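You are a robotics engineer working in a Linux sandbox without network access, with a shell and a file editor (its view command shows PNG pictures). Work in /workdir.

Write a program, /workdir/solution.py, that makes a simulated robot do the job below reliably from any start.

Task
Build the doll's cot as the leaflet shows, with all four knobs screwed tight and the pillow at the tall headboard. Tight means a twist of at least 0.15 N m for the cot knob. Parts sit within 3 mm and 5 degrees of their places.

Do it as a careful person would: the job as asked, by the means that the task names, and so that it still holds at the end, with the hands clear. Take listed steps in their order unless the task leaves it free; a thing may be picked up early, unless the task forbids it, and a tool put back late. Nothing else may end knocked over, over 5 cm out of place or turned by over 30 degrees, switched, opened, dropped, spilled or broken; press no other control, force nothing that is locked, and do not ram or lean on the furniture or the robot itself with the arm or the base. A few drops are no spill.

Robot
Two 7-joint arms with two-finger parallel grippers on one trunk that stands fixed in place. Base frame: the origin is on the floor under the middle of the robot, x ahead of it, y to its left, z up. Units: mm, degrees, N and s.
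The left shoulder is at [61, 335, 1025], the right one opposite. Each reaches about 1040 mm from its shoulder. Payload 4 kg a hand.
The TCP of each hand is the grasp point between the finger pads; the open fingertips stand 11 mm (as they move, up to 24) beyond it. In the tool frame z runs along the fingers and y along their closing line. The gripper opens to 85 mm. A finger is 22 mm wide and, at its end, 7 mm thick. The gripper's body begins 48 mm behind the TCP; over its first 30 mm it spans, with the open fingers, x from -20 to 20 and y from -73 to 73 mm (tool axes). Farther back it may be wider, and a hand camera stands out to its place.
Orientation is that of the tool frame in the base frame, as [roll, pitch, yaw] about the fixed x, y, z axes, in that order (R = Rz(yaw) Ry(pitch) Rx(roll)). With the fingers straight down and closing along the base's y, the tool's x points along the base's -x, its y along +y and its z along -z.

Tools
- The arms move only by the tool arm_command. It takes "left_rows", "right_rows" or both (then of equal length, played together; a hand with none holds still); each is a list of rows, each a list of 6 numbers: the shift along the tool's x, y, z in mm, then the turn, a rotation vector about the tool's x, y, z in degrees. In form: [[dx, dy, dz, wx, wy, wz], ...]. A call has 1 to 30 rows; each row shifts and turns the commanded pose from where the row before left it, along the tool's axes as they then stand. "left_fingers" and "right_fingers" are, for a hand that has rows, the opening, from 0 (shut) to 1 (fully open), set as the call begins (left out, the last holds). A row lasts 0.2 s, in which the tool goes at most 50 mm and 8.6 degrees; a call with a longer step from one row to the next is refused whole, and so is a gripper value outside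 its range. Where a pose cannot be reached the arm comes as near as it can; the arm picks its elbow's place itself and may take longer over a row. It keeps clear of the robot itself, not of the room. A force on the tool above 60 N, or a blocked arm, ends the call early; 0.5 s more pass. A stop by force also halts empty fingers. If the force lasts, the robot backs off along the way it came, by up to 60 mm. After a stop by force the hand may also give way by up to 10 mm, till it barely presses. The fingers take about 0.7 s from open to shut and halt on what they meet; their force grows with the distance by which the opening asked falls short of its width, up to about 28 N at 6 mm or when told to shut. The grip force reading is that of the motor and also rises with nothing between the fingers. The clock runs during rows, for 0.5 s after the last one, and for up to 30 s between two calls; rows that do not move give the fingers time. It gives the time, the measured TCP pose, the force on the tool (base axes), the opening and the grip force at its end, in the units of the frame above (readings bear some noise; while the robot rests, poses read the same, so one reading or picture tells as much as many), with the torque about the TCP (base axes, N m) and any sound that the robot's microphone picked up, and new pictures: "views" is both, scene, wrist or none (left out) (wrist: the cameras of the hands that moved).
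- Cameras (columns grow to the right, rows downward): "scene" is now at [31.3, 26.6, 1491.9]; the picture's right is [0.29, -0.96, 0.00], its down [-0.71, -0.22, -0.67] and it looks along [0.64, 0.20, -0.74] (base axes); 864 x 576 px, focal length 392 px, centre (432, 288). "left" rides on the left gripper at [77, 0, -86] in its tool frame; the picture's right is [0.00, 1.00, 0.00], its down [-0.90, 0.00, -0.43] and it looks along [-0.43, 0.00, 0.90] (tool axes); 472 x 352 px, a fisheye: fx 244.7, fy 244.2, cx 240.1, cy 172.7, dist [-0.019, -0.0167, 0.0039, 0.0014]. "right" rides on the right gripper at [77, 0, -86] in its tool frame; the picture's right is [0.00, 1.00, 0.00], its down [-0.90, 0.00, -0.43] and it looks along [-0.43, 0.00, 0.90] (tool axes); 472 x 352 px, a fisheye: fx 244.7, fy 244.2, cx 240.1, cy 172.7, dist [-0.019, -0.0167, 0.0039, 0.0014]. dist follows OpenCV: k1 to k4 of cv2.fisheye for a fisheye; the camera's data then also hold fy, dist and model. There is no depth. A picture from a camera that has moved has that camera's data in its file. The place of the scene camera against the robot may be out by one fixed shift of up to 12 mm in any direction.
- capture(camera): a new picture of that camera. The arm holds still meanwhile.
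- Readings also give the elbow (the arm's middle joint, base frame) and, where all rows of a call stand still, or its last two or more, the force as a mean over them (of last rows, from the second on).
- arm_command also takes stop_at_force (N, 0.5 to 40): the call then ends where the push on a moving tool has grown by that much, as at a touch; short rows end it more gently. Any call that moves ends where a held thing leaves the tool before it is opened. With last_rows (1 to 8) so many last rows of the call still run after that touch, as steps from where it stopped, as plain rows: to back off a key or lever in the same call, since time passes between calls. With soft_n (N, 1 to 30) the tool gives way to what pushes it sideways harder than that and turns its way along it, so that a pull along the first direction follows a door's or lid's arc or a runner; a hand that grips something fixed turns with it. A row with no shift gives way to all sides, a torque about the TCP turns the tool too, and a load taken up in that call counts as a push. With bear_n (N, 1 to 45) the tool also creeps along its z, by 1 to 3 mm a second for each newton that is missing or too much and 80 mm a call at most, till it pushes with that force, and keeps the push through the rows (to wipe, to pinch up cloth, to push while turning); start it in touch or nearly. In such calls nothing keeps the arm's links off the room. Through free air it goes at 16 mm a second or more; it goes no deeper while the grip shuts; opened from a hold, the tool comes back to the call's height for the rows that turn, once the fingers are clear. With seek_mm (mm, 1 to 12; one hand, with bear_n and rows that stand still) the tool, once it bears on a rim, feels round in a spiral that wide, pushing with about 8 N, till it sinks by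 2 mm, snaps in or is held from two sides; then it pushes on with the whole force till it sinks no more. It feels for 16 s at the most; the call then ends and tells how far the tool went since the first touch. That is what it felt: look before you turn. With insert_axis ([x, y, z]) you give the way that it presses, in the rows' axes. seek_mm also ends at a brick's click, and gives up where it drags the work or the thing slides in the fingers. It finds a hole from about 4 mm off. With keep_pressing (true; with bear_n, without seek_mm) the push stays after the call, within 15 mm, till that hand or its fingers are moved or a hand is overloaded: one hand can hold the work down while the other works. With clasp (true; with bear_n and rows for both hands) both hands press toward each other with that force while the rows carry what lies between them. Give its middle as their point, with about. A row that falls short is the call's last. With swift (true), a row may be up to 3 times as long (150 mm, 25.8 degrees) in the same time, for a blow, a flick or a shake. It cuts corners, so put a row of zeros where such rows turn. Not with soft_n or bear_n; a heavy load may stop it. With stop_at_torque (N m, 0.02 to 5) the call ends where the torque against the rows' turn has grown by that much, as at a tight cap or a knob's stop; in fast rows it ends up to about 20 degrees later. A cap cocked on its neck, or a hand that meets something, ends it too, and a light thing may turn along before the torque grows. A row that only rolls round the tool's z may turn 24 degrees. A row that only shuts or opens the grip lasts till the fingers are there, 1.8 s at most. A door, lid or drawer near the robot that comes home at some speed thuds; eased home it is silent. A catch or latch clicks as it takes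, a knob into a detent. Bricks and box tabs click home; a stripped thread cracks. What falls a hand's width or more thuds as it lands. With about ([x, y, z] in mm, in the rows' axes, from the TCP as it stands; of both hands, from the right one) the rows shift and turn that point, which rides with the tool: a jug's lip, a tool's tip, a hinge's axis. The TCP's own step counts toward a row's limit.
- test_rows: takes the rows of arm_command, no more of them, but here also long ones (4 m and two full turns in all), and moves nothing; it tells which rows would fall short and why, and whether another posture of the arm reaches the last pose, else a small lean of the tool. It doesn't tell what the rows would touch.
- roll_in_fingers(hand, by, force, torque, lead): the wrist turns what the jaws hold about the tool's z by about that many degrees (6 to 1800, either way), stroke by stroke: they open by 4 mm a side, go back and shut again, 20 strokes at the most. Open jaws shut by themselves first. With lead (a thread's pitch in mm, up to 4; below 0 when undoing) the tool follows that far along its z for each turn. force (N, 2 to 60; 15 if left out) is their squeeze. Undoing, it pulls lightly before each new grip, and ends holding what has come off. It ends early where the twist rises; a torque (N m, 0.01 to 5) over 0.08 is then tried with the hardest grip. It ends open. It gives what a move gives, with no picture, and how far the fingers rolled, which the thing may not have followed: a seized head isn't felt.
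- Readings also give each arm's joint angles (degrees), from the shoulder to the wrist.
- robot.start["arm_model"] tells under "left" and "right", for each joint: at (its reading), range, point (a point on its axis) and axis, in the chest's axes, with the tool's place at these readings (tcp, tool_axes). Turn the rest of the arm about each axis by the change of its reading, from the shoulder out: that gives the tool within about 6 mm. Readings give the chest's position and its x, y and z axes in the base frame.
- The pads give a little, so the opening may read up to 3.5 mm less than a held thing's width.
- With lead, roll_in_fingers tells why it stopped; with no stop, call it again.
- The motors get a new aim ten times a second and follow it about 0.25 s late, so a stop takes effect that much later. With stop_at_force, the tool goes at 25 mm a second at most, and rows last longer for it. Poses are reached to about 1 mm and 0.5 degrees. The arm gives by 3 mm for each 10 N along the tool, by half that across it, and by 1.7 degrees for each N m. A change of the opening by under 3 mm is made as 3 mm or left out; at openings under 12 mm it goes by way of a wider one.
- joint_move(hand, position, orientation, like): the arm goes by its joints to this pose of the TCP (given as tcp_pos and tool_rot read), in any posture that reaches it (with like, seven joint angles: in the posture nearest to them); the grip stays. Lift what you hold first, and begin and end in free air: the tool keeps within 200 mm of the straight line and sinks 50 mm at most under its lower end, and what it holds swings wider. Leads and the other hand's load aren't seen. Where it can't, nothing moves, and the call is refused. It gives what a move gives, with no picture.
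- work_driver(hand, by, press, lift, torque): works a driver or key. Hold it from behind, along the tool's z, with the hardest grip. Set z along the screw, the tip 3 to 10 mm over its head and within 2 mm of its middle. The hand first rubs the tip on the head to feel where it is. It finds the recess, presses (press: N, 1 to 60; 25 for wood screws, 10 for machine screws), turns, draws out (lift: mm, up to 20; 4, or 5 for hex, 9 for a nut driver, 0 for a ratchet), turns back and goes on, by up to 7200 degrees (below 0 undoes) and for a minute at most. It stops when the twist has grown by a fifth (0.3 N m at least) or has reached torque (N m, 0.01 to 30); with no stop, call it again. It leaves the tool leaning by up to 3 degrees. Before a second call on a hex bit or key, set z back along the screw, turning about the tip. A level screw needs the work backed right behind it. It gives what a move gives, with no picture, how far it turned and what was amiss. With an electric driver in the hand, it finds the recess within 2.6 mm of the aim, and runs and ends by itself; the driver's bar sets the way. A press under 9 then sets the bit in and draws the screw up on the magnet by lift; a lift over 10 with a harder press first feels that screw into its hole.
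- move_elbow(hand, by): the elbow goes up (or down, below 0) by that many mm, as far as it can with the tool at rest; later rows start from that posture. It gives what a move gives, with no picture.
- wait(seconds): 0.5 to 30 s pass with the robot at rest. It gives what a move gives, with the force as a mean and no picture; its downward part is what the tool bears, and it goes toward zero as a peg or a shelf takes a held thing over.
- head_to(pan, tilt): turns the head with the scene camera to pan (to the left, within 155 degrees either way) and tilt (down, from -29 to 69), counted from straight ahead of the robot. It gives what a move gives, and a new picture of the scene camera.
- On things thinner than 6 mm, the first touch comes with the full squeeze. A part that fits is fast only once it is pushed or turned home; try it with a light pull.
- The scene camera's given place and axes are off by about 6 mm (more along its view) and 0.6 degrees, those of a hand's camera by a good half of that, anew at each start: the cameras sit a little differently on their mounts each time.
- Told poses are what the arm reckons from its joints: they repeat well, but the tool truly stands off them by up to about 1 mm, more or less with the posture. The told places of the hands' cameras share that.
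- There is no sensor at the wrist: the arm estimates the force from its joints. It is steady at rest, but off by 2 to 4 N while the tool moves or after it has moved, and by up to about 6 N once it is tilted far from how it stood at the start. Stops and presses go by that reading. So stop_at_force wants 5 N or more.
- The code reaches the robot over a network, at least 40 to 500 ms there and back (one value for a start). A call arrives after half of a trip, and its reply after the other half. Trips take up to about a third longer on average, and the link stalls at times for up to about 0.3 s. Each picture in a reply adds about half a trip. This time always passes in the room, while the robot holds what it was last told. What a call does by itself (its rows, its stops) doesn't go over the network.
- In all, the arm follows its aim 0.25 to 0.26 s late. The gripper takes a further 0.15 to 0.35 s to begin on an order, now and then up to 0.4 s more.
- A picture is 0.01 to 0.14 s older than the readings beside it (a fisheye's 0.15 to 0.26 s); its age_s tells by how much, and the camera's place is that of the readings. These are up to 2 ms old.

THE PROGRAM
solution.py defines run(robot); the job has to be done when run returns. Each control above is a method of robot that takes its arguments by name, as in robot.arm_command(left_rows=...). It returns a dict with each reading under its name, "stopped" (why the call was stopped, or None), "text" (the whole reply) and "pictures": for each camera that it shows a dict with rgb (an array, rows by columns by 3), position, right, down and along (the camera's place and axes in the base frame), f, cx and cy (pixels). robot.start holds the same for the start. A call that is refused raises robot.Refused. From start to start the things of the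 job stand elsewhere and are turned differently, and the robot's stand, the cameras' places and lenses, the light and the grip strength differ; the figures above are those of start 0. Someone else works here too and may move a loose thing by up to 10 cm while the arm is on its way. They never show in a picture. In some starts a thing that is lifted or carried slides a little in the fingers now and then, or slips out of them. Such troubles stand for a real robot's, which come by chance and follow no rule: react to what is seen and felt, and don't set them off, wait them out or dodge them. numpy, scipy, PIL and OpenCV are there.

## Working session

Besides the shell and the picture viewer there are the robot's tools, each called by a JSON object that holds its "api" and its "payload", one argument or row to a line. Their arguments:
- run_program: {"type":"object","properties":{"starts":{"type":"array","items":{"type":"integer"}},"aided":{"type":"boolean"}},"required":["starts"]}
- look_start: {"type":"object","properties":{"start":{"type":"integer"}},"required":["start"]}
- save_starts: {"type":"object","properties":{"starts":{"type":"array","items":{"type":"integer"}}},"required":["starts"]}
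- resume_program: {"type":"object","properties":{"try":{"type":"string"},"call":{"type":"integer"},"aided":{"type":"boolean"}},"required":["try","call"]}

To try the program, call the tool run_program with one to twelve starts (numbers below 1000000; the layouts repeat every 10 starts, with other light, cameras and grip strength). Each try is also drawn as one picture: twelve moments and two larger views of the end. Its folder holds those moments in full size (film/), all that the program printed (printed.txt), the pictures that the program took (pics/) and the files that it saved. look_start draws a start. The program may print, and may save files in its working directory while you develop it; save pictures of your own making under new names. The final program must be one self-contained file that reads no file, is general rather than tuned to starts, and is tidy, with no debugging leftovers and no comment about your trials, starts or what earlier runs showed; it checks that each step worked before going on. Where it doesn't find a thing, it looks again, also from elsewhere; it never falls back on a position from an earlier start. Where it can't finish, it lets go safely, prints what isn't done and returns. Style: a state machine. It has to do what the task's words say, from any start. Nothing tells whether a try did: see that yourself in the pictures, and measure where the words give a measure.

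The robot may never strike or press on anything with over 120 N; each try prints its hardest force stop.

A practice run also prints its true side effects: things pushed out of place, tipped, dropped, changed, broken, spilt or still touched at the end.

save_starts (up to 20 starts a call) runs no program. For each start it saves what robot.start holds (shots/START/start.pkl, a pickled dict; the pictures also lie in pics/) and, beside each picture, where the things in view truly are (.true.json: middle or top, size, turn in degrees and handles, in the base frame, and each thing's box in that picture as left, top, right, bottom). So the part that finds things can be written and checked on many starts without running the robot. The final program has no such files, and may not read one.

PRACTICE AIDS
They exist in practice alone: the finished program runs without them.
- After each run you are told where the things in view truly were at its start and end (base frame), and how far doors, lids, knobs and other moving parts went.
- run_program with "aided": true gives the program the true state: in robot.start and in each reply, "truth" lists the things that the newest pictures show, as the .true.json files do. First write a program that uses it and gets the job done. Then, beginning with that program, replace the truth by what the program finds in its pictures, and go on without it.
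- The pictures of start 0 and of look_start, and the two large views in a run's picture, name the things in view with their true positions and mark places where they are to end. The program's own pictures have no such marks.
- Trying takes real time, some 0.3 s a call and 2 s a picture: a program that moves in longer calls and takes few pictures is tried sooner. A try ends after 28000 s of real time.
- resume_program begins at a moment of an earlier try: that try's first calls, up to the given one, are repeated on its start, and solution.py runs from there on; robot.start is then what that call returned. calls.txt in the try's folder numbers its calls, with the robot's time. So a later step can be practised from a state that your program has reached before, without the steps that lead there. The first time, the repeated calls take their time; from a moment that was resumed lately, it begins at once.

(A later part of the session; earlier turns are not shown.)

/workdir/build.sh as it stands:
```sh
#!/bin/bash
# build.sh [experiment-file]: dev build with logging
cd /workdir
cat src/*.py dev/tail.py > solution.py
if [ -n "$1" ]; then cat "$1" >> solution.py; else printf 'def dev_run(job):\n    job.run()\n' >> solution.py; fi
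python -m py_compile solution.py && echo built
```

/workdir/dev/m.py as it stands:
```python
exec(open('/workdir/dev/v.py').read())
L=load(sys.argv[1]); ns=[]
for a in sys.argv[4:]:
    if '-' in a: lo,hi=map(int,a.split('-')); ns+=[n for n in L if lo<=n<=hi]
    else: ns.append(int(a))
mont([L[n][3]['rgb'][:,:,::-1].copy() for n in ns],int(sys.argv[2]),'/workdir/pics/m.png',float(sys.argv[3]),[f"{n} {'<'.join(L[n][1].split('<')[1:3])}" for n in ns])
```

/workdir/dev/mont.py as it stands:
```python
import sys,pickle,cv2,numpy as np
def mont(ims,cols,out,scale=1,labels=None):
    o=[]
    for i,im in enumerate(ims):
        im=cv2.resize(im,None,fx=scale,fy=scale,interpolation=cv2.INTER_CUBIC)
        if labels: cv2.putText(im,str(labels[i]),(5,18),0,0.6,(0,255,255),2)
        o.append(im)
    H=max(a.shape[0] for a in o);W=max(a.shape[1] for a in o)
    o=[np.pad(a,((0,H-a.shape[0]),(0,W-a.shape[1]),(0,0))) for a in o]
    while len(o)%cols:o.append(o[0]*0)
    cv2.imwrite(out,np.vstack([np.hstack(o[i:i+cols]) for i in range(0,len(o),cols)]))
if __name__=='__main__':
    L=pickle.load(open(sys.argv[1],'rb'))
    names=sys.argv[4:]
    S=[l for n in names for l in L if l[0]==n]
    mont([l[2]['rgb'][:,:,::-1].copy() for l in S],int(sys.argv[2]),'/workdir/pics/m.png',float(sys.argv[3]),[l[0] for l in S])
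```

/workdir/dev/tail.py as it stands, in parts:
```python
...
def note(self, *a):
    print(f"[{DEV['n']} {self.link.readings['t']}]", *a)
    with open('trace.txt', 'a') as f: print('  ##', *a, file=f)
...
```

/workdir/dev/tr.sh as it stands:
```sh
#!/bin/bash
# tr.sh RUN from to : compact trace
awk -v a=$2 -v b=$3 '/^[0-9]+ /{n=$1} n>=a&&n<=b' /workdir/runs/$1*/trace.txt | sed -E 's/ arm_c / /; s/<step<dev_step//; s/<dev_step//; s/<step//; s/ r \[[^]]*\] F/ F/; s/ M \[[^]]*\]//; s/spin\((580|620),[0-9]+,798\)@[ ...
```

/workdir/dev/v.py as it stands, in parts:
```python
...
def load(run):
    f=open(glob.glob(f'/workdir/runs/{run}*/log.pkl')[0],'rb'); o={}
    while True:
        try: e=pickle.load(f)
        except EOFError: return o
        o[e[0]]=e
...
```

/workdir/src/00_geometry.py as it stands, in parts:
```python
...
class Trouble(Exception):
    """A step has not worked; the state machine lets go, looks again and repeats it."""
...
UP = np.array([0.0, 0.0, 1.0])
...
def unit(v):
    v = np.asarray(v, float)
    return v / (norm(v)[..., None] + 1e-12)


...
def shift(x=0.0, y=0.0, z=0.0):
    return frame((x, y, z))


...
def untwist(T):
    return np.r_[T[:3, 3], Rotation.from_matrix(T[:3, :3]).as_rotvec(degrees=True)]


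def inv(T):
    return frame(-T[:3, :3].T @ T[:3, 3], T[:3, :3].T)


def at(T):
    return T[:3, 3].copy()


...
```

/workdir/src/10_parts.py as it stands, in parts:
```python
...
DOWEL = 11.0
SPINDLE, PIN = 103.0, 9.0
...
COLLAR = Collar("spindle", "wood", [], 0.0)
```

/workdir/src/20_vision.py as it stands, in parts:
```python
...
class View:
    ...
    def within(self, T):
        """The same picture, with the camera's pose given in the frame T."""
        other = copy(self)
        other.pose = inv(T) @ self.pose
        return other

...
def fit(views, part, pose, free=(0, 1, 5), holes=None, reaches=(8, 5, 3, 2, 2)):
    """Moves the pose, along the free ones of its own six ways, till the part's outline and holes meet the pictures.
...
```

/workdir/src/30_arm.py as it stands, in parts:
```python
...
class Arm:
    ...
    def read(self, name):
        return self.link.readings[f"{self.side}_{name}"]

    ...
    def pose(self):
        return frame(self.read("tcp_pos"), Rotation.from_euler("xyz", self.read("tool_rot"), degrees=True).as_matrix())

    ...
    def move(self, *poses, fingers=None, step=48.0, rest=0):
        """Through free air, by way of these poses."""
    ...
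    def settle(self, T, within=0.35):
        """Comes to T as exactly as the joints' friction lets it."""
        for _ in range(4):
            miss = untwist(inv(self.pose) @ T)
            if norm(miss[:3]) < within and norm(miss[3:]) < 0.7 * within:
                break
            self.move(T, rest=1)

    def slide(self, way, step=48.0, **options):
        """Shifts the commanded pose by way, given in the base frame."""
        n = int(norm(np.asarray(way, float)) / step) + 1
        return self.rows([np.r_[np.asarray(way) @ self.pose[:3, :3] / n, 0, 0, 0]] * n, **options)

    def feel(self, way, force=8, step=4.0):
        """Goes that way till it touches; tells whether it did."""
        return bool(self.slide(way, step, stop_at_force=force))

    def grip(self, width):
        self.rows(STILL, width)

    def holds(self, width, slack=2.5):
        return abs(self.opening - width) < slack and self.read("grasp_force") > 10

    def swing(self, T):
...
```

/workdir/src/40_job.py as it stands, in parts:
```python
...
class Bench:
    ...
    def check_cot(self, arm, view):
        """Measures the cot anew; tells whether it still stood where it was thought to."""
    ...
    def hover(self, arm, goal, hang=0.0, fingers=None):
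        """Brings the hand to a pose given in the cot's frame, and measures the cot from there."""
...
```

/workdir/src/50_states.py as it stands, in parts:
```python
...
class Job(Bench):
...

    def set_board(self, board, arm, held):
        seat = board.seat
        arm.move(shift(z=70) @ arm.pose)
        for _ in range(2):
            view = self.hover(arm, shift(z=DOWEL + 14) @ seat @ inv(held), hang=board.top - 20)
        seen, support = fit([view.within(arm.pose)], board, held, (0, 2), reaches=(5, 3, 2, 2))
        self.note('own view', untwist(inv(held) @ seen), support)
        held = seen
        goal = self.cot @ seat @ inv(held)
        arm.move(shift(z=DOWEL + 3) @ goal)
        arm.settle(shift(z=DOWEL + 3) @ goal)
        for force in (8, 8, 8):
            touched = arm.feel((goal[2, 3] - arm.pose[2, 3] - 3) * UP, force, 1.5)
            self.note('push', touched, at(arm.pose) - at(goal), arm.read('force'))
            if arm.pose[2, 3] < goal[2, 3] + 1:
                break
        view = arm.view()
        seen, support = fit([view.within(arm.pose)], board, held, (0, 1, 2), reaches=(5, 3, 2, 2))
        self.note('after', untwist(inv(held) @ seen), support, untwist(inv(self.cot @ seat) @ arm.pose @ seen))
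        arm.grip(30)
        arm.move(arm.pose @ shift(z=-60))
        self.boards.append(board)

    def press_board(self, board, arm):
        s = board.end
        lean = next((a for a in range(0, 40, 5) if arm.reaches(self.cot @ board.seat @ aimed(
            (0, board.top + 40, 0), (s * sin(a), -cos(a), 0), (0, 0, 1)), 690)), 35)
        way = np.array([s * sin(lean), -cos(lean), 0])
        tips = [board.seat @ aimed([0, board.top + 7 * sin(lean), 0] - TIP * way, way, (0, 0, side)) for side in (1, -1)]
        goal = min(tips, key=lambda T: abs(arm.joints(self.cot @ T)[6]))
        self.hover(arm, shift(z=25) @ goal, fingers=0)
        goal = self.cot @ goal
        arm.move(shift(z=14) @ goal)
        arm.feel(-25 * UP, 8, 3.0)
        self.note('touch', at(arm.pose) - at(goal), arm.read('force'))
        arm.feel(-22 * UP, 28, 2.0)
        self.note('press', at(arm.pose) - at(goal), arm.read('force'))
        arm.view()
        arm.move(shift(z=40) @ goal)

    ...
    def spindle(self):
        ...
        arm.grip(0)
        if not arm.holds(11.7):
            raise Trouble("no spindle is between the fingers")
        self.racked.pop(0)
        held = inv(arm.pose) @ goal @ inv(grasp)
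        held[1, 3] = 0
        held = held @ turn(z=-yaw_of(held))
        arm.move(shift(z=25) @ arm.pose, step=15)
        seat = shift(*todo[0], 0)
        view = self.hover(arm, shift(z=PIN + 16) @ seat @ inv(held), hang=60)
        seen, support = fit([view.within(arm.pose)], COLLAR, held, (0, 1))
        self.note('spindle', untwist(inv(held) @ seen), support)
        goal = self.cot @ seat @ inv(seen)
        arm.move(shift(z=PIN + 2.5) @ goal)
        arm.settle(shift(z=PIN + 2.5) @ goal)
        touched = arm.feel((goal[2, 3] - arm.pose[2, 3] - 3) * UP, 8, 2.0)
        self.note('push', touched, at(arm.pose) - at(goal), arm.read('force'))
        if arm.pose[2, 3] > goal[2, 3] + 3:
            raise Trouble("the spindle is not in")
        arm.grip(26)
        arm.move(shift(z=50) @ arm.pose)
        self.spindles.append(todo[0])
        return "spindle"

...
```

```bash
cd /workdir && ./dev/tr.sh 011 57 101 300; cat runs/011*/printed.txt | head -60
```

```text
57 135.2 l move<put_down<park_rails  p [581.0, 741.8, 816.5] F [2.0, 0.7, -0.3] op 31.9 0.0 j [-31, 61, 21, 50, -19, 72, -42]  
  ## == park_rails
  ## == park_knobs
  ## == footboard
58 136.8 l move<home<take<fetch_board<footboard  p [581.0, 742.0, 991.3] F [1.7, 2.9, 0.6] op 31.9 0.1 j [-34, 57, 22, 26, -18, 99, -46]  
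59 141.1 l joint swing<home<take<fetch_board<footboard  p [440.2, 469.9, 1080.0] F [3.3, 1.6, 0.3] op 31.9 0.1 j [-20, 13, 1, 85, 0, 82, 20]  
60 142.1 r move<travel<take<fetch_board<footboard  p [440.0, -330.2, 1080.2] F [-1.0, -0.7, 0.0] op 85.2 0.1 j [3, 9, 4, 90, -1, 81, 1]  
61 145.6 r move<travel<take<fetch_board<footboard {'fingers': 0.4} p [662.6, -32.6, 817.1] F [-0.1, -1.2, 0.6] op 34.1 0.0 j [41, 54, 10, 70, 20, 47, -76]  
62 146.6 r view<take<fetch_board<footboard {'views': 'wrist'} p [662.7, -32.7, 817.6] F [-0.2, -1.1, 0.8] op 34.1 0.1 j [41, 54, 10, 70, 20, 47, -76]  
     truth base(735,249,764)@-91.0/0 head(775,521,748)@-176.0/90 foot(764,-11,748)@153.0/90 rail(535,740,747)@90.0/0 rail(581,741,747)@90.0/0 pill(601,-153,751)@114.0/0 knob(598,-7,754)@-113.0/0 knob(535,69,754)@-106.0/0
     fit footboard s=0.95 at [721.76  10.52 749.01] yaw -117.24 d [ 0.77 -0.98  0.    0.    0.    0.03]
63 147.9 r move<take<fetch_board<footboard  p [672.0, -37.8, 793.9] F [0.1, -0.7, 1.0] op 34.1 0.0 j [40, 57, 10, 69, 20, 45, -76]  
64 149.0 r move<settle<take<fetch_board<footboard  p [672.6, -38.4, 793.6] F [-0.7, -0.7, 1.4] op 34.1 0.0 j [40, 57, 10, 69, 20, 45, -76]  
65 150.1 r move<settle<take<fetch_board<footboard  p [672.6, -38.4, 793.8] F [-0.8, -1.0, 1.3] op 34.1 0.0 j [40, 57, 10, 69, 20, 45, -76]  
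66 152.3 r slide<feel<take<fetch_board<footboard {'stop_at_force': 9} p [683.5, -44.0, 768.2] F [-0.5, -0.6, 0.8] op 34.1 0.0 j [39, 60, 10, 68, 20, 43, -75]  
67 153.6 r grip<take<fetch_board<footboard {'fingers': 0.0} p [683.3, -43.9, 768.3] F [-0.5, -0.5, 0.7] op 16.1 22.6 j [39, 60, 10, 68, 20, 43, -75]  
68 154.8 r move<take<fetch_board<footboard  p [683.6, -43.3, 799.2] F [-0.6, -2.1, -1.0] op 16.1 22.9 j [39, 57, 9, 67, 20, 46, -74]  
69 160.4 r move<travel<fetch_board<footboard  p [705.1, -79.3, 879.1] F [-1.3, -0.4, -0.6] op 16.1 23.0 j [-24, 84, -68, 57, 2, 58, 92]  
70 161.3 r view<fetch_board<footboard {'views': 'wrist'} p [705.1, -79.6, 878.7] F [-1.3, -0.5, -0.9] op 16.1 22.7 j [-24, 83, -68, 57, 2, 58, 92]  
     truth base(735,249,764)@-91.0/0 head(775,521,748)@-176.0/90 foot(639,-21,897)@89.0/54 rail(535,740,747)@90.0/0 rail(581,741,747)@90.0/0 pill(601,-153,751)@114.0/0 knob(598,-7,754)@-113.0/0 knob(535,69,754)@-106.0/0
     fit footboard s=0.74 at [638.75 -58.29 867.79] yaw -0.29 d [-0.43  0.02 -2.51 -4.07 -0.06 -0.2 ]
71 164.7 l move<fetch_board<footboard {'fingers': 0.47058823529411764} p [618.7, 34.9, 937.4] F [1.9, 1.6, 0.2] op 40.1 0.1 j [-10, 43, -27, 100, -72, 32, 47]  
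72 165.9 l move<settle<fetch_board<footboard  p [619.4, 35.3, 936.3] F [3.0, 1.5, -0.4] op 40.1 0.0 j [-11, 43, -27, 101, -74, 31, 49]  
73 169.4 l slide<feel<fetch_board<footboard {'stop_at_force': 9} p [634.7, -7.3, 905.1] F [1.8, 0.6, -0.7] op 40.1 0.2 j [-6, 48, -29, 97, -77, 26, 52]  
74 170.8 l grip<fetch_board<footboard {'fingers': 0.0} p [634.5, -7.8, 905.3] F [0.8, 0.3, -1.1] op 7.9 22.6 j [-6, 49, -29, 97, -78, 26, 52]  
75 172.3 r grip<fetch_board<footboard {'fingers': 0.4235294117647059} p [705.2, -79.9, 879.1] F [-1.6, 0.2, -0.6] op 36.5 0.1 j [-24, 83, -68, 56, 2, 58, 92]  
76 174.7 r move<fetch_board<footboard  p [639.3, -133.2, 986.3] F [0.2, -0.2, -0.7] op 36.5 0.1 j [-17, 51, -54, 62, 14, 71, 66]  
77 175.7 r view<fetch_board<footboard {'views': 'wrist'} p [638.9, -131.8, 986.4] F [0.4, -0.7, -0.5] op 36.5 0.0 j [-17, 52, -54, 62, 14, 71, 66]  
     truth base(735,249,764)@-91.0/0 head(775,521,748)@-176.0/90 foot(638,-20,896)@89.0/54 rail(535,740,747)@90.0/0 rail(581,741,747)@90.0/0 pill(601,-153,751)@114.0/0 knob(598,-7,754)@-113.0/0 knob(535,69,754)@-106.0/0
     fit footboard s=0.92 at [-15.13   0.    61.41] yaw 0.00 d [ 1.59  0.42  0.    0.    0.   -0.38]
  ## footboard in hand [ 1.59  0.42  0.    0.    0.   -0.38] 0.9230769230769231
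78 180.1 r joint swing<home<fetch_board<footboard  p [440.0, -329.9, 1079.9] F [0.2, 1.1, -0.2] op 36.5 0.1 j [-3, 10, -3, 90, 1, 81, 0]  
  ## == set_footboard
79 181.2 l move<set_board<set_footboard  p [633.4, -6.9, 975.4] F [0.9, 0.0, -0.3] op 7.9 22.9 j [-3, 40, -24, 94, -68, 32, 35]  
80 185.7 l move<travel<hover<set_board<set_footboard  p [736.7, 369.4, 860.1] F [1.2, 0.8, 1.0] op 7.9 23.4 j [1, 47, 11, 74, -15, 42, 16]  
81 186.7 l view<hover<set_board<set_footboard {'views': 'wrist'} p [736.8, 369.2, 860.3] F [1.1, 0.8, 1.1] op 7.9 23.1 j [1, 47, 11, 74, -15, 42, 16]  
     truth base(735,249,764)@-91.0/0 head(775,521,748)@-176.0/90 foot(741,369,839)@89.0/1 rail(535,740,747)@90.0/0 rail(581,741,747)@90.0/0 pill(601,-153,751)@114.0/0 knob(598,-7,754)@-113.0/0 knob(535,69,754)@-106.0/0
     fit base s=0.89 at [735.27 249.73 772.51] yaw 89.07 d [2.08 1.6  0.   0.   0.   0.43]
82 188.7 l move<travel<hover<set_board<set_footboard  p [731.2, 372.1, 859.5] F [2.5, 1.4, 0.4] op 7.9 22.7 j [1, 46, 11, 75, -15, 42, 16]  
83 189.7 l view<hover<set_board<set_footboard {'views': 'wrist'} p [731.4, 372.0, 859.8] F [2.6, 1.5, 0.3] op 7.9 22.9 j [1, 46, 11, 75, -15, 42, 16]  
     truth base(735,249,764)@-91.0/0 head(775,521,748)@-176.0/90 foot(735,372,838)@89.0/1 rail(535,740,747)@90.0/0 rail(581,741,747)@90.0/0 pill(601,-153,751)@114.0/0 knob(598,-7,754)@-113.0/0 knob(535,69,754)@-106.0/0
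     fit base s=0.89 at [735.33 249.82 772.51] yaw 89.08 d [ 0.09 -0.06  0.    0.    0.    0.01]
     fit footboard s=0.50 at [-17.58  -0.05  60.6 ] yaw 0.00 d [-2.59  0.   -0.05  0.    0.    0.  ]
  ## own view [-2.59  0.   -0.05  0.    0.    0.  ] 0.5
84 190.9 l move<set_board<set_footboard  p [734.6, 371.6, 849.0] F [0.7, 1.1, 0.5] op 7.9 22.8 j [1, 48, 11, 74, -15, 42, 16]  
85 192.1 l move<settle<set_board<set_footboard  p [735.1, 371.2, 850.1] F [-0.2, 0.2, 0.0] op 7.9 23.2 j [1, 48, 11, 74, -15, 41, 16]  
86 193.2 l move<settle<set_board<set_footboard  p [735.0, 371.5, 850.2] F [0.8, -1.4, 0.5] op 7.9 22.9 j [1, 48, 11, 74, -15, 41, 16]  
87 194.4 l move<settle<set_board<set_footboard  p [734.8, 372.1, 849.4] F [0.7, -1.8, 1.5] op 7.9 23.0 j [1, 48, 11, 74, -15, 41, 16]  
88 195.5 l move<settle<set_board<set_footboard  p [734.8, 372.1, 849.3] F [0.8, -1.8, 1.6] op 7.9 22.8 j [1, 48, 11, 74, -15, 41, 16]  
89 198.7 l slide<feel<set_board<set_footboard {'stop_at_force': 8} p [735.1, 371.7, 841.5] F [1.1, 0.4, 1.0] op 7.9 22.6 j [1, 48, 11, 75, -15, 40, 16] stopped in row 12 (left hand): the force on the tool changed by as much as was asked; the commanded pose now lies on the row's line, as far along as
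  ## push True [ 0.24 -0.1   5.94] [1.1, 0.4, 1.0]
90 200.6 l slide<feel<set_board<set_footboard {'stop_at_force': 8} p [734.9, 371.7, 841.4] F [1.7, 0.4, 0.6] op 7.9 23.0 j [1, 48, 11, 75, -15, 40, 16] stopped in row 6 (left hand): the force on the tool changed by as much as was asked; the commanded pose now lies on the row's line, as far along as 
  ## push True [ 0.04 -0.1   5.84] [1.7, 0.4, 0.6]
91 202.5 l slide<feel<set_board<set_footboard {'stop_at_force': 8} p [734.6, 371.9, 841.4] F [1.3, 0.4, 0.8] op 7.9 22.7 j [1, 48, 10, 75, -15, 39, 16] stopped in row 6 (left hand): the force on the tool changed by as much as was asked; the commanded pose now lies on the row's line, as far along as 
  ## push True [-0.26  0.1   5.84] [1.3, 0.4, 0.8]
92 203.4 l view<set_board<set_footboard {'views': 'wrist'} p [735.1, 371.5, 841.9] F [2.0, 0.5, 0.2] op 7.9 22.7 j [1, 48, 11, 74, -15, 40, 15]  
     truth base(737,250,764)@-91.0/0 head(775,521,748)@-176.0/90 foot(739,372,820)@89.0/0 rail(535,740,747)@90.0/0 rail(581,741,747)@90.0/0 pill(601,-153,751)@114.0/0 knob(598,-7,754)@-113.0/0 knob(535,69,754)@-106.0/0
     fit footboard s=0.56 at [-16.76   0.1   68.3 ] yaw 0.00 d [ 3.21 -7.05  0.14  0.    0.    0.  ]
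  ## after [ 3.21 -7.05  0.14  0.    0.    0.  ] 0.56 [ 3.24 -0.72  0.17  0.19  0.28 -0.18]
93 204.9 l grip<set_board<set_footboard {'fingers': 0.35294117647058826} p [734.9, 372.7, 840.6] F [2.1, 0.6, 1.2] op 30.0 0.0 j [1, 48, 11, 75, -15, 40, 16]  
94 206.1 l move<set_board<set_footboard  p [716.5, 371.8, 897.8] F [1.6, 0.6, 1.0] op 30.0 0.0 j [2, 42, 12, 76, -14, 45, 14]  
  ## == press_footboard
95 207.0 l move<travel<hover<press_board<press_footboard  p [716.8, 372.8, 935.9] F [2.2, 0.3, 1.6] op 30.0 0.0 j [2, 40, 12, 72, -13, 50, 14]  
96 210.5 l move<travel<hover<press_board<press_footboard {'fingers': 0.0} p [734.8, 370.9, 906.9] F [0.3, 0.8, 0.1] op 0.0 17.9 j [7, 56, 31, 47, -26, 78, -74]  
97 211.6 l view<hover<press_board<press_footboard {'views': 'wrist'} p [734.8, 371.2, 907.2] F [0.4, 0.9, 0.4] op 0.0 17.3 j [7, 56, 31, 47, -26, 78, -74]  
     truth base(737,250,764)@-91.0/0 head(775,521,748)@-176.0/90 foot(739,372,820)@89.0/0 rail(535,740,747)@90.0/0 rail(581,741,747)@90.0/0 pill(601,-153,751)@114.0/0 knob(598,-7,754)@-113.0/0 knob(535,69,754)@-106.0/0
     fit base s=0.84 at [735.71 250.34 772.51] yaw 88.70 d [ 0.52 -0.38  0.    0.    0.   -0.38]
98 212.7 l move<press_board<press_footboard  p [736.5, 373.0, 896.2] F [1.9, 1.6, 1.9] op 0.0 18.4 j [7, 56, 31, 48, -27, 76, -73]  
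99 215.3 l slide<feel<press_board<press_footboard {'stop_at_force': 8} p [736.8, 372.8, 880.7] F [2.2, 0.9, 1.2] op 0.0 17.8 j [7, 57, 30, 49, -27, 74, -72] stopped in row 9 (left hand): the force on the tool changed by as much as was asked; the commanded pose now lies on the row's line, as far alon
  ## touch [ 0.36  0.45 -1.33] [2.2, 0.9, 1.2]
100 219.0 l slide<feel<press_board<press_footboard {'stop_at_force': 28} p [736.8, 372.9, 880.6] F [1.4, 0.9, 4.2] op 0.0 18.2 j [7, 57, 30, 50, -27, 74, -72] stopped in row 12 (left hand): the force on the tool changed by as much as was asked; the commanded pose now lies on the row's line, as far a
  ## press [ 0.36  0.55 -1.43] [1.4, 0.9, 4.2]
101 219.9 l view<press_board<press_footboard {'views': 'wrist'} p [736.7, 372.9, 880.6] F [1.8, 0.9, 3.5] op 0.0 18.0 j [7, 57, 30, 50, -27, 74, -72]  
     truth base(737,250,764)@-91.0/0 head(775,521,748)@-176.0/90 foot(739,372,820)@89.0/0 rail(535,740,747)@90.0/0 rail(581,741,747)@90.0/0 pill(601,-153,751)@114.0/0 knob(598,-7,754)@-113.0/0 knob(535,69,754)@-106.0/0
[0 0.0] == survey
[13 42.8] left [-0.16  0.86 -8.28 -0.11  0.04  0.39] [np.float64(772.2), np.float64(771.8), np.float64(772.2)]
[21 62.5] right [-1.88  1.35  1.3   0.16  0.08  0.04] [np.float64(773.0), np.float64(773.1), np.float64(772.8)]
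[21 62.5] 741.0086063999327 {'rail': [(575.0, 250.0, 89), (617.0, 250.0, 87)], 'knob': [(535.0, 72.0, 0), (598.0, -5.0, 0), (644.0, 2.0, 0), (578.0, -81.0, 0)], 'pillow': [(602.0, -153.0, 24)], 'footboard': [(723.0, 11.0, -117)], 'headboard': [(719.0, 519.0, -86)]} [601.01 506.87 757.01] [736.82 247.61 772.51] 88.63732276117956
[21 62.5] == park_rails
[40 102.5] == park_rails
[57 135.2] == park_rails
[57 135.2] == park_knobs
[57 135.2] == footboard
[77 175.7] footboard in hand [ 1.59  0.42  0.    0.    0.   -0.38] 0.9230769230769231
[78 180.1] == set_footboard
[83 189.7] own view [-2.59  0.   -0.05  0.    0.    0.  ] 0.5
[89 198.7] push True [ 0.24 -0.1   5.94] [1.1, 0.4, 1.0]
[90 200.6] push True [ 0.04 -0.1   5.84] [1.7, 0.4, 0.6]
[91 202.5] push True [-0.26  0.1   5.84] [1.3, 0.4, 0.8]
[92 203.4] after [ 3.21 -7.05  0.14  0.    0.    0.  ] 0.56 [ 3.24 -0.72  0.17  0.19  0.28 -0.18]
[94 206.1] == press_footboard
[99 215.3] touch [ 0.36  0.45 -1.33] [2.2, 0.9, 1.2]
[100 219.0] press [ 0.36  0.55 -1.43] [1.4, 0.9, 4.2]
[102 221.0] == bring_near
[113 243.2] == bring_near
[123 261.6] == bring_near
[128 270.6] touch [-0.17  0.53 -0.81] [1.1, 1.3, 2.1]
[129 273.7] press [ 1.03  1.03 -1.11] [2.1, 1.5, 5.6]
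[131 275.7] == headboard
[147 307.0] headboard in hand [-0.51 -0.37  0.    0.    0.    0.12] 0.7692307692307693
[148 311.1] == set_headboard
[153 319.3] own view [0.72 0.   0.2  0.   0.   0.  ] 0.5853658536585366
[159 327.2] push True [ 0.61 -1.09  4.13] [-1.6, 0.4, 1.4]
[160 329.1] push True [ 0.61 -0.99  4.13] [-1.8, 1.0, 1.6]
[161 331.1] push True [ 0.61 -1.19  4.13] [-1.6, 1.3, 1.1]
[162 332.1] after [-2.02 -7.93 -0.25  0.    0.    0.  ] 0.6938775510204082 [-2.56 -3.9  -1.15 -0.1   0.21  0.02]
[164 335.1] == press_headboard
[169 344.2] touch [-0.01  0.49 -1.79] [-2.3, 0.1, 1.9]
[170 347.5] press [-0.31  2.99 -1.99] [-6.7, -2.2, 22.4]
Traceback (most recent call last):
  File "solution.py", line 1155, in run
    dev_run(job)
    ~~~~~~~^^^^^
  File "solution.py", line 1160, in dev_run
    job.run()
    ~~~~~~~^^
  File "solution.py", line 821, in run
    self.step()
    ~~~~~~~~~^^
  File "solution.py", line 1132, in dev_step
    return _step(self)
  File "solution.py", line 817, in step
    self.state = getattr(self, self.state)()
                 ~~~~~~~~~~~~~~~~~~~~~~~~~^^
  File "solution.py", line 948, in press_headboard
    self.press_board(HEADBOARD, self.right)
    ~~~~~~~~~~~~~~~~^^^^^^^^^^^^^^^^^^^^^^^
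  File "solution.py", line 1020, in press_board
    arm.move(shift(z=40) @ goal)
    ~~~~~~~~^^^^^^^^^^^^^^^^^^^^
  File "solution.py", line 540, in move
    raise Trouble(f"the {self.side} hand did not get there")
<run_path>.Trouble: the right hand did not get there
```

```bash
cd /workdir && cat > dev/t14.py <<'E'
exec(open('/workdir/dev/v.py').read())
L=load('011'); 
print([ (n,L[n][1][:40],L[n][2]) for n in L if n>55])
E
python dev/t14.py
```

```text
[(62, 'view<take<fetch_board<footboard<step<dev', 'right'), (70, 'view<fetch_board<footboard<step<dev_step', 'right'), (77, 'view<fetch_board<footboard<step<dev_step', 'right'), (81, 'view<hover<set_board<set_footboard<step<', 'left'), (83, 'view<hover<set_board<set_footboard<step<', 'left'), (92, 'view<set_board<set_footboard<step<dev_st', 'left'), (97, 'view<hover<press_board<press_footboard<s', 'left'), (101, 'view<press_board<press_footboard<step<de', 'left'), (105, 'view<hover<bring_near<step<dev_step', 'left'), (113, 'view<look<find<bring_near<step<dev_step', 'left'), (115, 'view<hover<bring_near<step<dev_step', 'left'), (123, 'view<look<find<bring_near<step<dev_step', 'left'), (126, 'view<hover<press_board<bring_near<step<d', 'left'), (130, 'view<press_board<bring_near<step<dev_ste', 'left'), (134, 'view<take<fetch_board<headboard<step<dev', 'left'), (140, 'view<fetch_board<headboard<step<dev_step', 'left'), (147, 'view<fetch_board<headboard<step<dev_step', 'left'), (151, 'view<hover<set_board<set_headboard<step<', 'right'), (153, 'view<hover<set_board<set_headboard<step<', 'right'), (162, 'view<set_board<set_headboard<step<dev_st', 'right'), (167, 'view<hover<press_board<press_headboard<s', 'right'), (171, 'view<press_board<press_headboard<step<de', 'right')]
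```

```bash
cd /workdir && ./dev/tr.sh 011 131 171 260 | grep -v '^[0-9]* [0-9.]* . move<settle' | sed -E 's/rail\(.*//' ; python dev/m.py 011 3 1.3 77 83 92 147 153 162
```

```text
131 275.7 l move<press_board<bring_near  p [615.6, 385.8, 920.4] F [1.1, 0.9, 0.1] op 0.0 17.4 j [10, 42, 29, 73, -20, 70, -71]  
  ## == headboard
132 276.7 l move<travel<take<fetch_board<headboard  p [615.8, 385.7, 936.3] F [0.3, 1.4, -0.5] op 0.0 17.1 j [10, 41, 29, 72, -19, 73, -72]  
133 280.4 l move<travel<take<fetch_board<headboard {'fingers': 0.4} p [694.1, 583.1, 822.8] F [-0.3, 1.1, 1.9] op 34.1 0.1 j [-22, 53, 4, 67, -11, 46, 26]  
134 281.4 l view<take<fetch_board<headboard {'views': 'wrist'} p [694.0, 583.3, 821.9] F [-1.1, 0.9, 0.0] op 34.1 0.2 j [-22, 53, 4, 67, -11, 47, 26]  
     truth base(621,264,764)@-88.0/0 head(775,521,748)@-176.0/90 foot(616,386,820)@92.0/0 
     fit headboard s=0.94 at [717.96 517.07 749.01] yaw -85.76 d [ 1.63 -1.49  0.    0.    0.   -0.21]
135 282.6 l move<take<fetch_board<headboard  p [699.3, 581.5, 795.0] F [2.7, -0.7, 1.9] op 34.1 0.1 j [-22, 55, 3, 68, -12, 43, 27]  
136 284.8 l slide<feel<take<fetch_board<headboard {'stop_at_force': 9} p [706.8, 582.7, 768.1] F [1.0, 1.3, -0.7] op 34.1 0.0 j [-22, 58, 3, 66, -12, 42, 27]  
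137 286.4 l grip<take<fetch_board<headboard {'fingers': 0.0} p [706.7, 582.8, 768.4] F [0.9, 1.5, 0.4] op 16.1 22.8 j [-22, 58, 3, 66, -12, 42, 27]  
138 287.5 l move<take<fetch_board<headboard  p [706.6, 583.3, 798.7] F [1.4, 0.7, -0.5] op 16.1 22.7 j [-22, 56, 4, 65, -11, 45, 26]  
139 292.6 l move<travel<fetch_board<headboard  p [705.1, 58.6, 880.5] F [2.4, 1.0, -0.8] op 16.1 22.8 j [-15, 71, -40, 57, -27, 60, 104]  
140 293.5 l view<fetch_board<headboard {'views': 'wrist'} p [705.4, 58.8, 880.8] F [2.5, 0.3, -1.1] op 16.1 22.3 j [-15, 71, -40, 56, -27, 60, 104]  
     truth base(621,264,764)@-88.0/0 head(639,0,912)@-90.0/45 foot(616,386,820)@92.0/0 
     fit headboard s=0.88 at [638.85  38.65 870.13] yaw 179.48 d [ 0.48  0.13 -2.65 -0.16 -0.36 -0.24]
141 296.2 r move<fetch_board<headboard {'fingers': 0.47058823529411764} p [618.5, -71.0, 982.0] F [-1.3, -1.0, -0.2] op 40.3 0.1 j [-6, 33, -18, 96, -54, 37, 25]  
143 300.9 r slide<feel<fetch_board<headboard {'stop_at_force': 9} p [635.4, -34.8, 944.0] F [-0.9, -1.4, -0.3] op 40.3 0.1 j [-2, 39, -20, 94, -56, 30, 27]  
144 302.4 r grip<fetch_board<headboard {'fingers': 0.0} p [635.4, -35.1, 944.1] F [-1.0, -1.1, -0.1] op 7.9 23.3 j [-2, 39, -20, 94, -56, 30, 27]  
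145 303.8 l grip<fetch_board<headboard {'fingers': 0.4235294117647059} p [705.2, 58.2, 880.6] F [2.2, 0.9, -0.5] op 36.5 0.1 j [-15, 71, -40, 56, -27, 60, 104]  
146 306.1 l move<fetch_board<headboard  p [637.9, 117.0, 993.8] F [3.5, 0.7, 2.3] op 36.5 0.0 j [-5, 43, -24, 63, -12, 70, 81]  
147 307.0 l view<fetch_board<headboard {'views': 'wrist'} p [638.3, 117.0, 993.8] F [3.6, 0.3, 1.7] op 36.5 0.1 j [-5, 43, -24, 63, -12, 70, 81]  
     truth base(621,264,764)@-88.0/0 head(639,-1,910)@-90.0/45 foot(616,386,820)@92.0/0 
     fit headboard s=0.77 at [-28.91   0.   100.35] yaw 180.00 d [-0.51 -0.37  0.    0.    0.    0.12]
  ## headboard in hand [-0.51 -0.37  0.    0.    0.    0.12] 0.7692307692307693
148 311.1 l joint swing<home<fetch_board<headboard  p [439.5, 470.7, 1080.0] F [1.6, 1.5, 0.2] op 36.5 0.0 j [-18, 13, 3, 86, -1, 81, 21]  
  ## == set_headboard
149 312.2 r move<set_board<set_headboard  p [635.2, -35.4, 1013.7] F [-0.1, 0.5, -2.9] op 7.9 22.5 j [1, 32, -14, 90, -50, 39, 15]  
150 316.2 r move<travel<hover<set_board<set_headboard  p [620.7, 143.3, 903.3] F [-1.9, -0.1, -0.5] op 7.9 22.7 j [51, 57, 19, 44, -4, 66, -40]  
151 317.2 r view<hover<set_board<set_headboard {'views': 'wrist'} p [620.8, 143.1, 903.1] F [-2.1, -0.1, -0.1] op 7.9 23.0 j [51, 57, 19, 44, -4, 66, -40]  
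     truth base(621,264,764)@-88.0/0 head(624,143,850)@-88.0/0 foot(616,386,820)@92.0/0 
     fit base s=0.75 at [621.91 264.57 772.51] yaw 91.82 d [ 0.   -1.94  0.    0.    0.    0.18]
152 318.3 r move<travel<hover<set_board<set_headboard  p [622.1, 142.5, 901.1] F [-2.3, 0.4, -0.2] op 7.9 22.8 j [51, 57, 18, 44, -4, 66, -39]  
153 319.3 r view<hover<set_board<set_headboard {'views': 'wrist'} p [622.1, 142.6, 901.4] F [-2.3, 0.4, -0.4] op 7.9 22.7 j [51, 57, 18, 44, -4, 66, -39]  
     truth base(621,264,764)@-88.0/0 head(626,143,849)@-88.0/0 foot(616,386,820)@92.0/0 
     fit base s=0.72 at [621.81 264.52 772.51] yaw 91.82 d [-0.05  0.1   0.    0.    0.   -0.  ]
     fit headboard s=0.59 at [-29.6   -0.2  100.12] yaw 180.00 d [0.72 0.   0.2  0.   0.   0.  ]
  ## own view [0.72 0.   0.2  0.   0.   0.  ] 0.5853658536585366
154 320.4 r move<set_board<set_headboard  p [621.3, 143.0, 891.4] F [-2.8, 0.3, 2.5] op 7.9 23.1 j [52, 57, 19, 46, -4, 64, -40]  
159 327.2 r slide<feel<set_board<set_headboard {'stop_at_force': 8} p [623.3, 141.2, 881.0] F [-1.6, 0.4, 1.4] op 7.9 22.6 j [51, 58, 18, 46, -4, 63, -40] stopped in row 6 (right hand): the force on the tool changed by as much as was asked; the commanded pose 
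  ## push True [ 0.61 -1.09  4.13] [-1.6, 0.4, 1.4]
160 329.1 r slide<feel<set_board<set_headboard {'stop_at_force': 8} p [623.3, 141.3, 881.0] F [-1.8, 1.0, 1.6] op 7.9 22.8 j [51, 58, 18, 46, -4, 63, -40] stopped in row 5 (right hand): the force on the tool changed by as much as was asked; the commanded pose 
  ## push True [ 0.61 -0.99  4.13] [-1.8, 1.0, 1.6]
161 331.1 r slide<feel<set_board<set_headboard {'stop_at_force': 8} p [623.3, 141.1, 881.0] F [-1.6, 1.3, 1.1] op 7.9 23.2 j [51, 58, 18, 46, -4, 63, -40] stopped in row 5 (right hand): the force on the tool changed by as much as was asked; the commanded pose 
  ## push True [ 0.61 -1.19  4.13] [-1.6, 1.3, 1.1]
162 332.1 r view<set_board<set_headboard {'views': 'wrist'} p [623.3, 141.2, 880.9] F [-1.7, 1.3, 0.9] op 7.9 22.9 j [51, 58, 18, 46, -4, 63, -40]  
     truth base(622,264,764)@-88.0/0 head(627,141,829)@-88.0/0 foot(617,386,820)@92.0/0 
     fit headboard s=0.69 at [-30.14   0.05 108.28] yaw 180.00 d [-2.02 -7.93 -0.25  0.    0.    0.  ]
  ## after [-2.02 -7.93 -0.25  0.    0.    0.  ] 0.6938775510204082 [-2.56 -3.9  -1.15 -0.1   0.21  0.02]
163 333.8 r grip<set_board<set_headboard {'fingers': 0.35294117647058826} p [624.6, 140.7, 880.8] F [-1.1, -0.1, 0.2] op 30.5 0.1 j [51, 58, 19, 46, -4, 64, -40]  
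164 335.1 r move<set_board<set_headboard  p [605.3, 140.6, 937.8] F [-0.9, -0.5, -1.3] op 30.5 0.1 j [53, 54, 19, 45, -3, 69, -40]  
  ## == press_headboard
165 336.0 r move<travel<hover<press_board<press_headboard  p [605.3, 140.6, 937.5] F [-0.9, -0.6, -1.2] op 30.5 0.0 j [53, 54, 19, 45, -3, 69, -40]  
166 339.3 r move<travel<hover<press_board<press_headboard {'fingers': 0.0} p [617.7, 142.0, 948.2] F [-1.6, 0.8, 1.0] op 0.0 17.1 j [46, 53, 2, 44, 13, 69, 43]  
167 340.2 r view<hover<press_board<press_headboard {'views': 'wrist'} p [617.7, 142.0, 947.8] F [-1.6, 0.7, 1.0] op 0.0 17.1 j [46, 53, 2, 44, 13, 69, 43]  
     truth base(622,264,764)@-88.0/0 head(627,142,828)@-88.0/0 foot(617,386,820)@92.0/0 
     fit base s=0.63 at [622.35 264.53 772.51] yaw 92.21 d [-0.01 -0.54  0.    0.    0.    0.38]
168 341.4 r move<press_board<press_headboard  p [618.7, 141.9, 937.7] F [-2.4, 0.2, 1.6] op 0.0 16.9 j [47, 54, 2, 44, 13, 68, 43]  
169 344.2 r slide<feel<press_board<press_headboard {'stop_at_force': 8} p [619.0, 142.8, 921.2] F [-2.3, 0.1, 1.9] op 0.0 17.1 j [47, 55, 2, 46, 13, 66, 42] stopped in row 9 (right hand): the force on the tool changed by as much as was asked; the commanded pos
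  ## touch [-0.01  0.49 -1.79] [-2.3, 0.1, 1.9]
170 347.5 r slide<feel<press_board<press_headboard {'stop_at_force': 28} p [618.7, 145.3, 921.0] F [-6.7, -2.2, 22.4] op 0.0 17.4 j [47, 54, 2, 47, 14, 64, 42]  
  ## press [-0.31  2.99 -1.99] [-6.7, -2.2, 22.4]
171 348.6 r view<press_board<press_headboard {'views': 'wrist'} p [618.7, 145.4, 921.1] F [-6.9, -2.1, 22.8] op 0.0 17.3 j [47, 54, 2, 47, 14, 64, 42]  
     truth base(622,264,764)@-88.0/0 head(627,143,829)@-88.0/1 foot(617,386,820)@92.0/0 
```

View /workdir/pics/m.png

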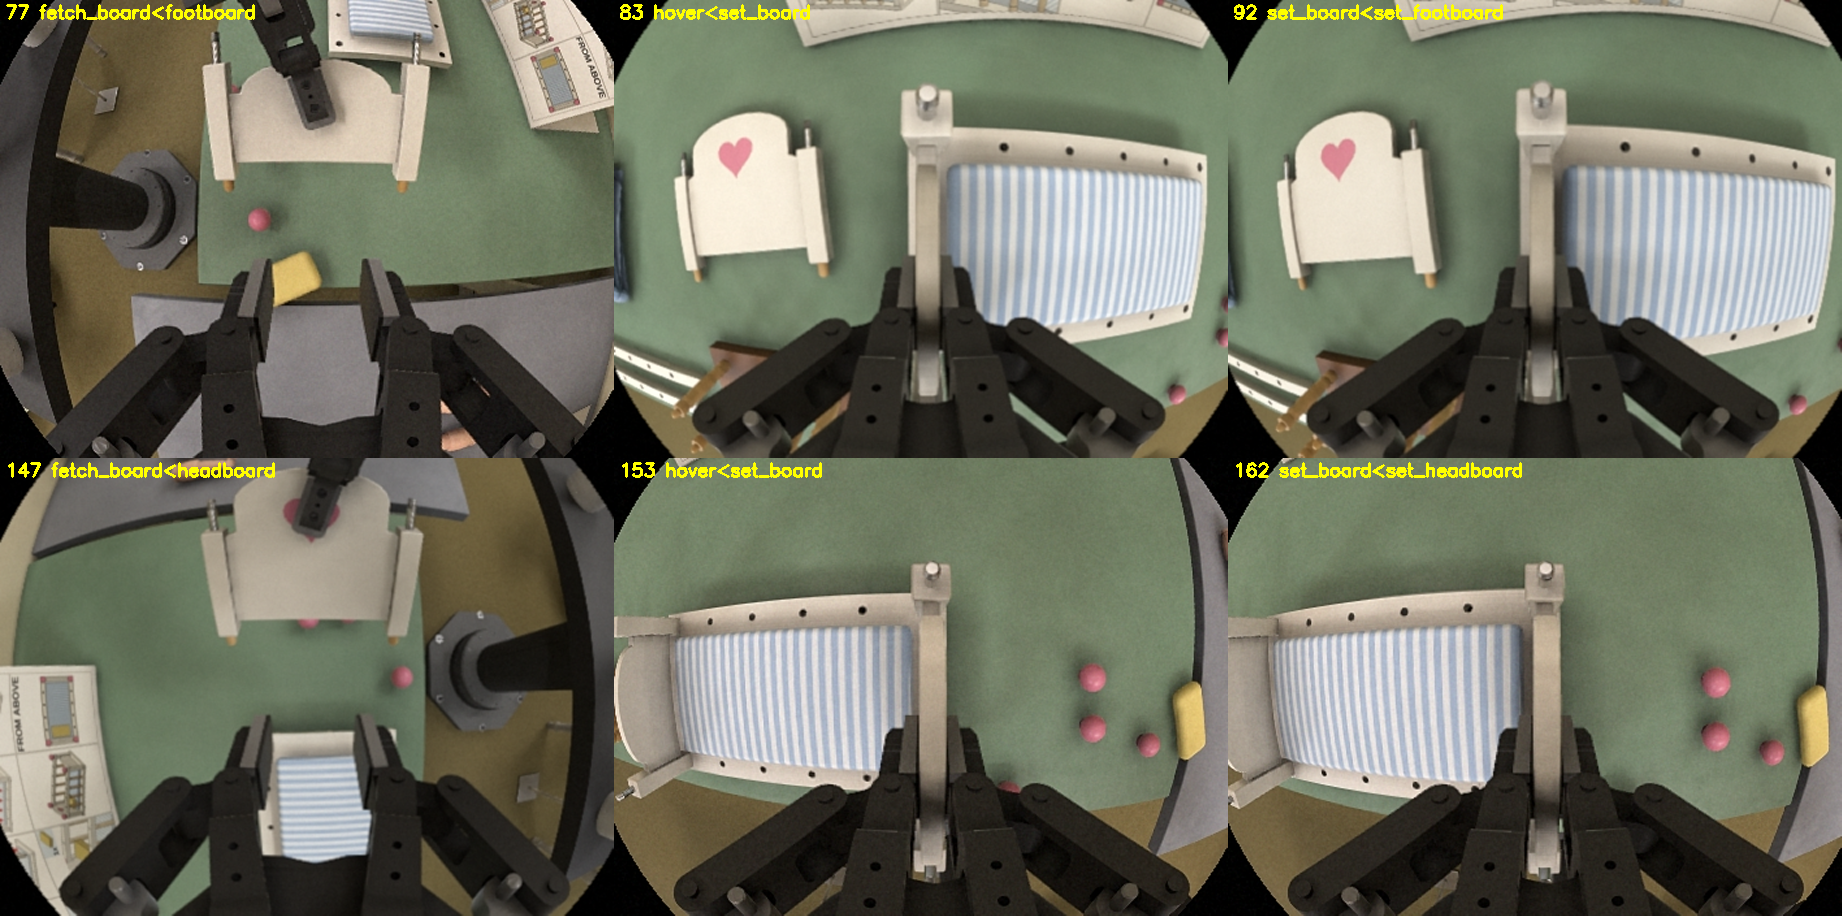

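```bash
cd /workdir
python - <<'E'
import re
p='/workdir/src/30_arm.py'; s=open(p).read()
s=s.replace('''        """Goes that way till it touches; tells whether it did."""
        return bool(self.slide(way, step, stop_at_force=force))
''','''        """Goes that way till it touches; tells whether it did."""
        goal = at(self.pose) + way
        if self.slide(way, step, stop_at_force=force):
            return True
        short = (goal - at(self.pose)) @ unit(way)
        if short > 2.5:
            self.slide(-short * unit(way))
        return short > 2.5
''')
open(p,'w').write(s)

p='/workdir/src/50_states.py'; s=open(p).read()
a=s.index('    def set_board('); b=s.index('    def press_board(')
s=s[:a]+'''    def plug(self, arm, part, held, seat, length, aside, free):
        """Sets the pegs of a held part into the base; gives how deep they went.

        It first stands them on the plate beside their holes, which tells how far they reach from the fingers now.
        """
        for miss in ((0, 0), (0, 0), (1.5, 0), (-1.5, 0), (0, 1.5), (0, -1.5)):
            beside = shift(*aside, length) @ seat
            self.hover(arm, shift(z=20) @ beside @ inv(held), hang=110)
            goal = self.cot @ beside @ inv(held)
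            arm.settle(shift(z=18) @ goal, 0.8)
            if not arm.feel(-35 * UP, 7, 2.0):
                raise Trouble(f"the {part.name} is not in the hand")
            rim = arm.pose[2, 3]
            held = inv(arm.pose) @ shift(z=goal[2, 3] - rim) @ arm.pose @ held
            view = arm.view()
            self.check_cot(arm, view)
            seen, support = fit([view.within(arm.pose)], part, held, free)
            self.note(part.name, 'slid', round(rim - goal[2, 3], 1), 'seen', untwist(inv(held) @ seen)[:3], round(support, 2))
            if support > 0.4:
                held = seen
            over = self.cot @ shift(*miss, length + 3) @ seat @ inv(held)
            arm.move(shift(z=3) @ arm.pose, over)
            arm.settle(over)
            arm.feel(-(length + 9) * UP, 9, 1.5)
            depth = rim - arm.pose[2, 3]
            self.note('depth', round(depth, 1), (at(arm.pose) - at(over))[:2], arm.read('force'))
            if depth > 0.6 * length:
                return depth
            arm.move(shift(z=length + 5) @ arm.pose)
        raise Trouble(f"the {part.name} does not go into its holes")

    def set_board(self, board, arm, held):
        arm.move(shift(z=70) @ arm.pose)
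        self.plug(arm, board, held, board.seat, DOWEL, (0, -8), (0, 2))
        arm.grip(30)
        arm.move(arm.pose @ shift(z=-60))
        self.boards.append(board)

'''+s[b:]
s=s.replace("arm.feel(-22 * UP, 28, 2.0)","arm.feel(-35 * UP, 25, 2.5)").replace("        arm.view()\n        arm.move(shift(z=40) @ goal)","        arm.move(shift(z=40) @ goal)")
a=s.index('        seat = shift(*todo[0], 0)'); b=s.index('        arm.grip(26)')
s=s[:a]+'''        self.plug(arm, COLLAR, held, shift(*todo[0], 0), PIN, (-14, 0), (0, 1))
'''+s[b:]
open(p,'w').write(s)
E
./build.sh
```

```text
built
```

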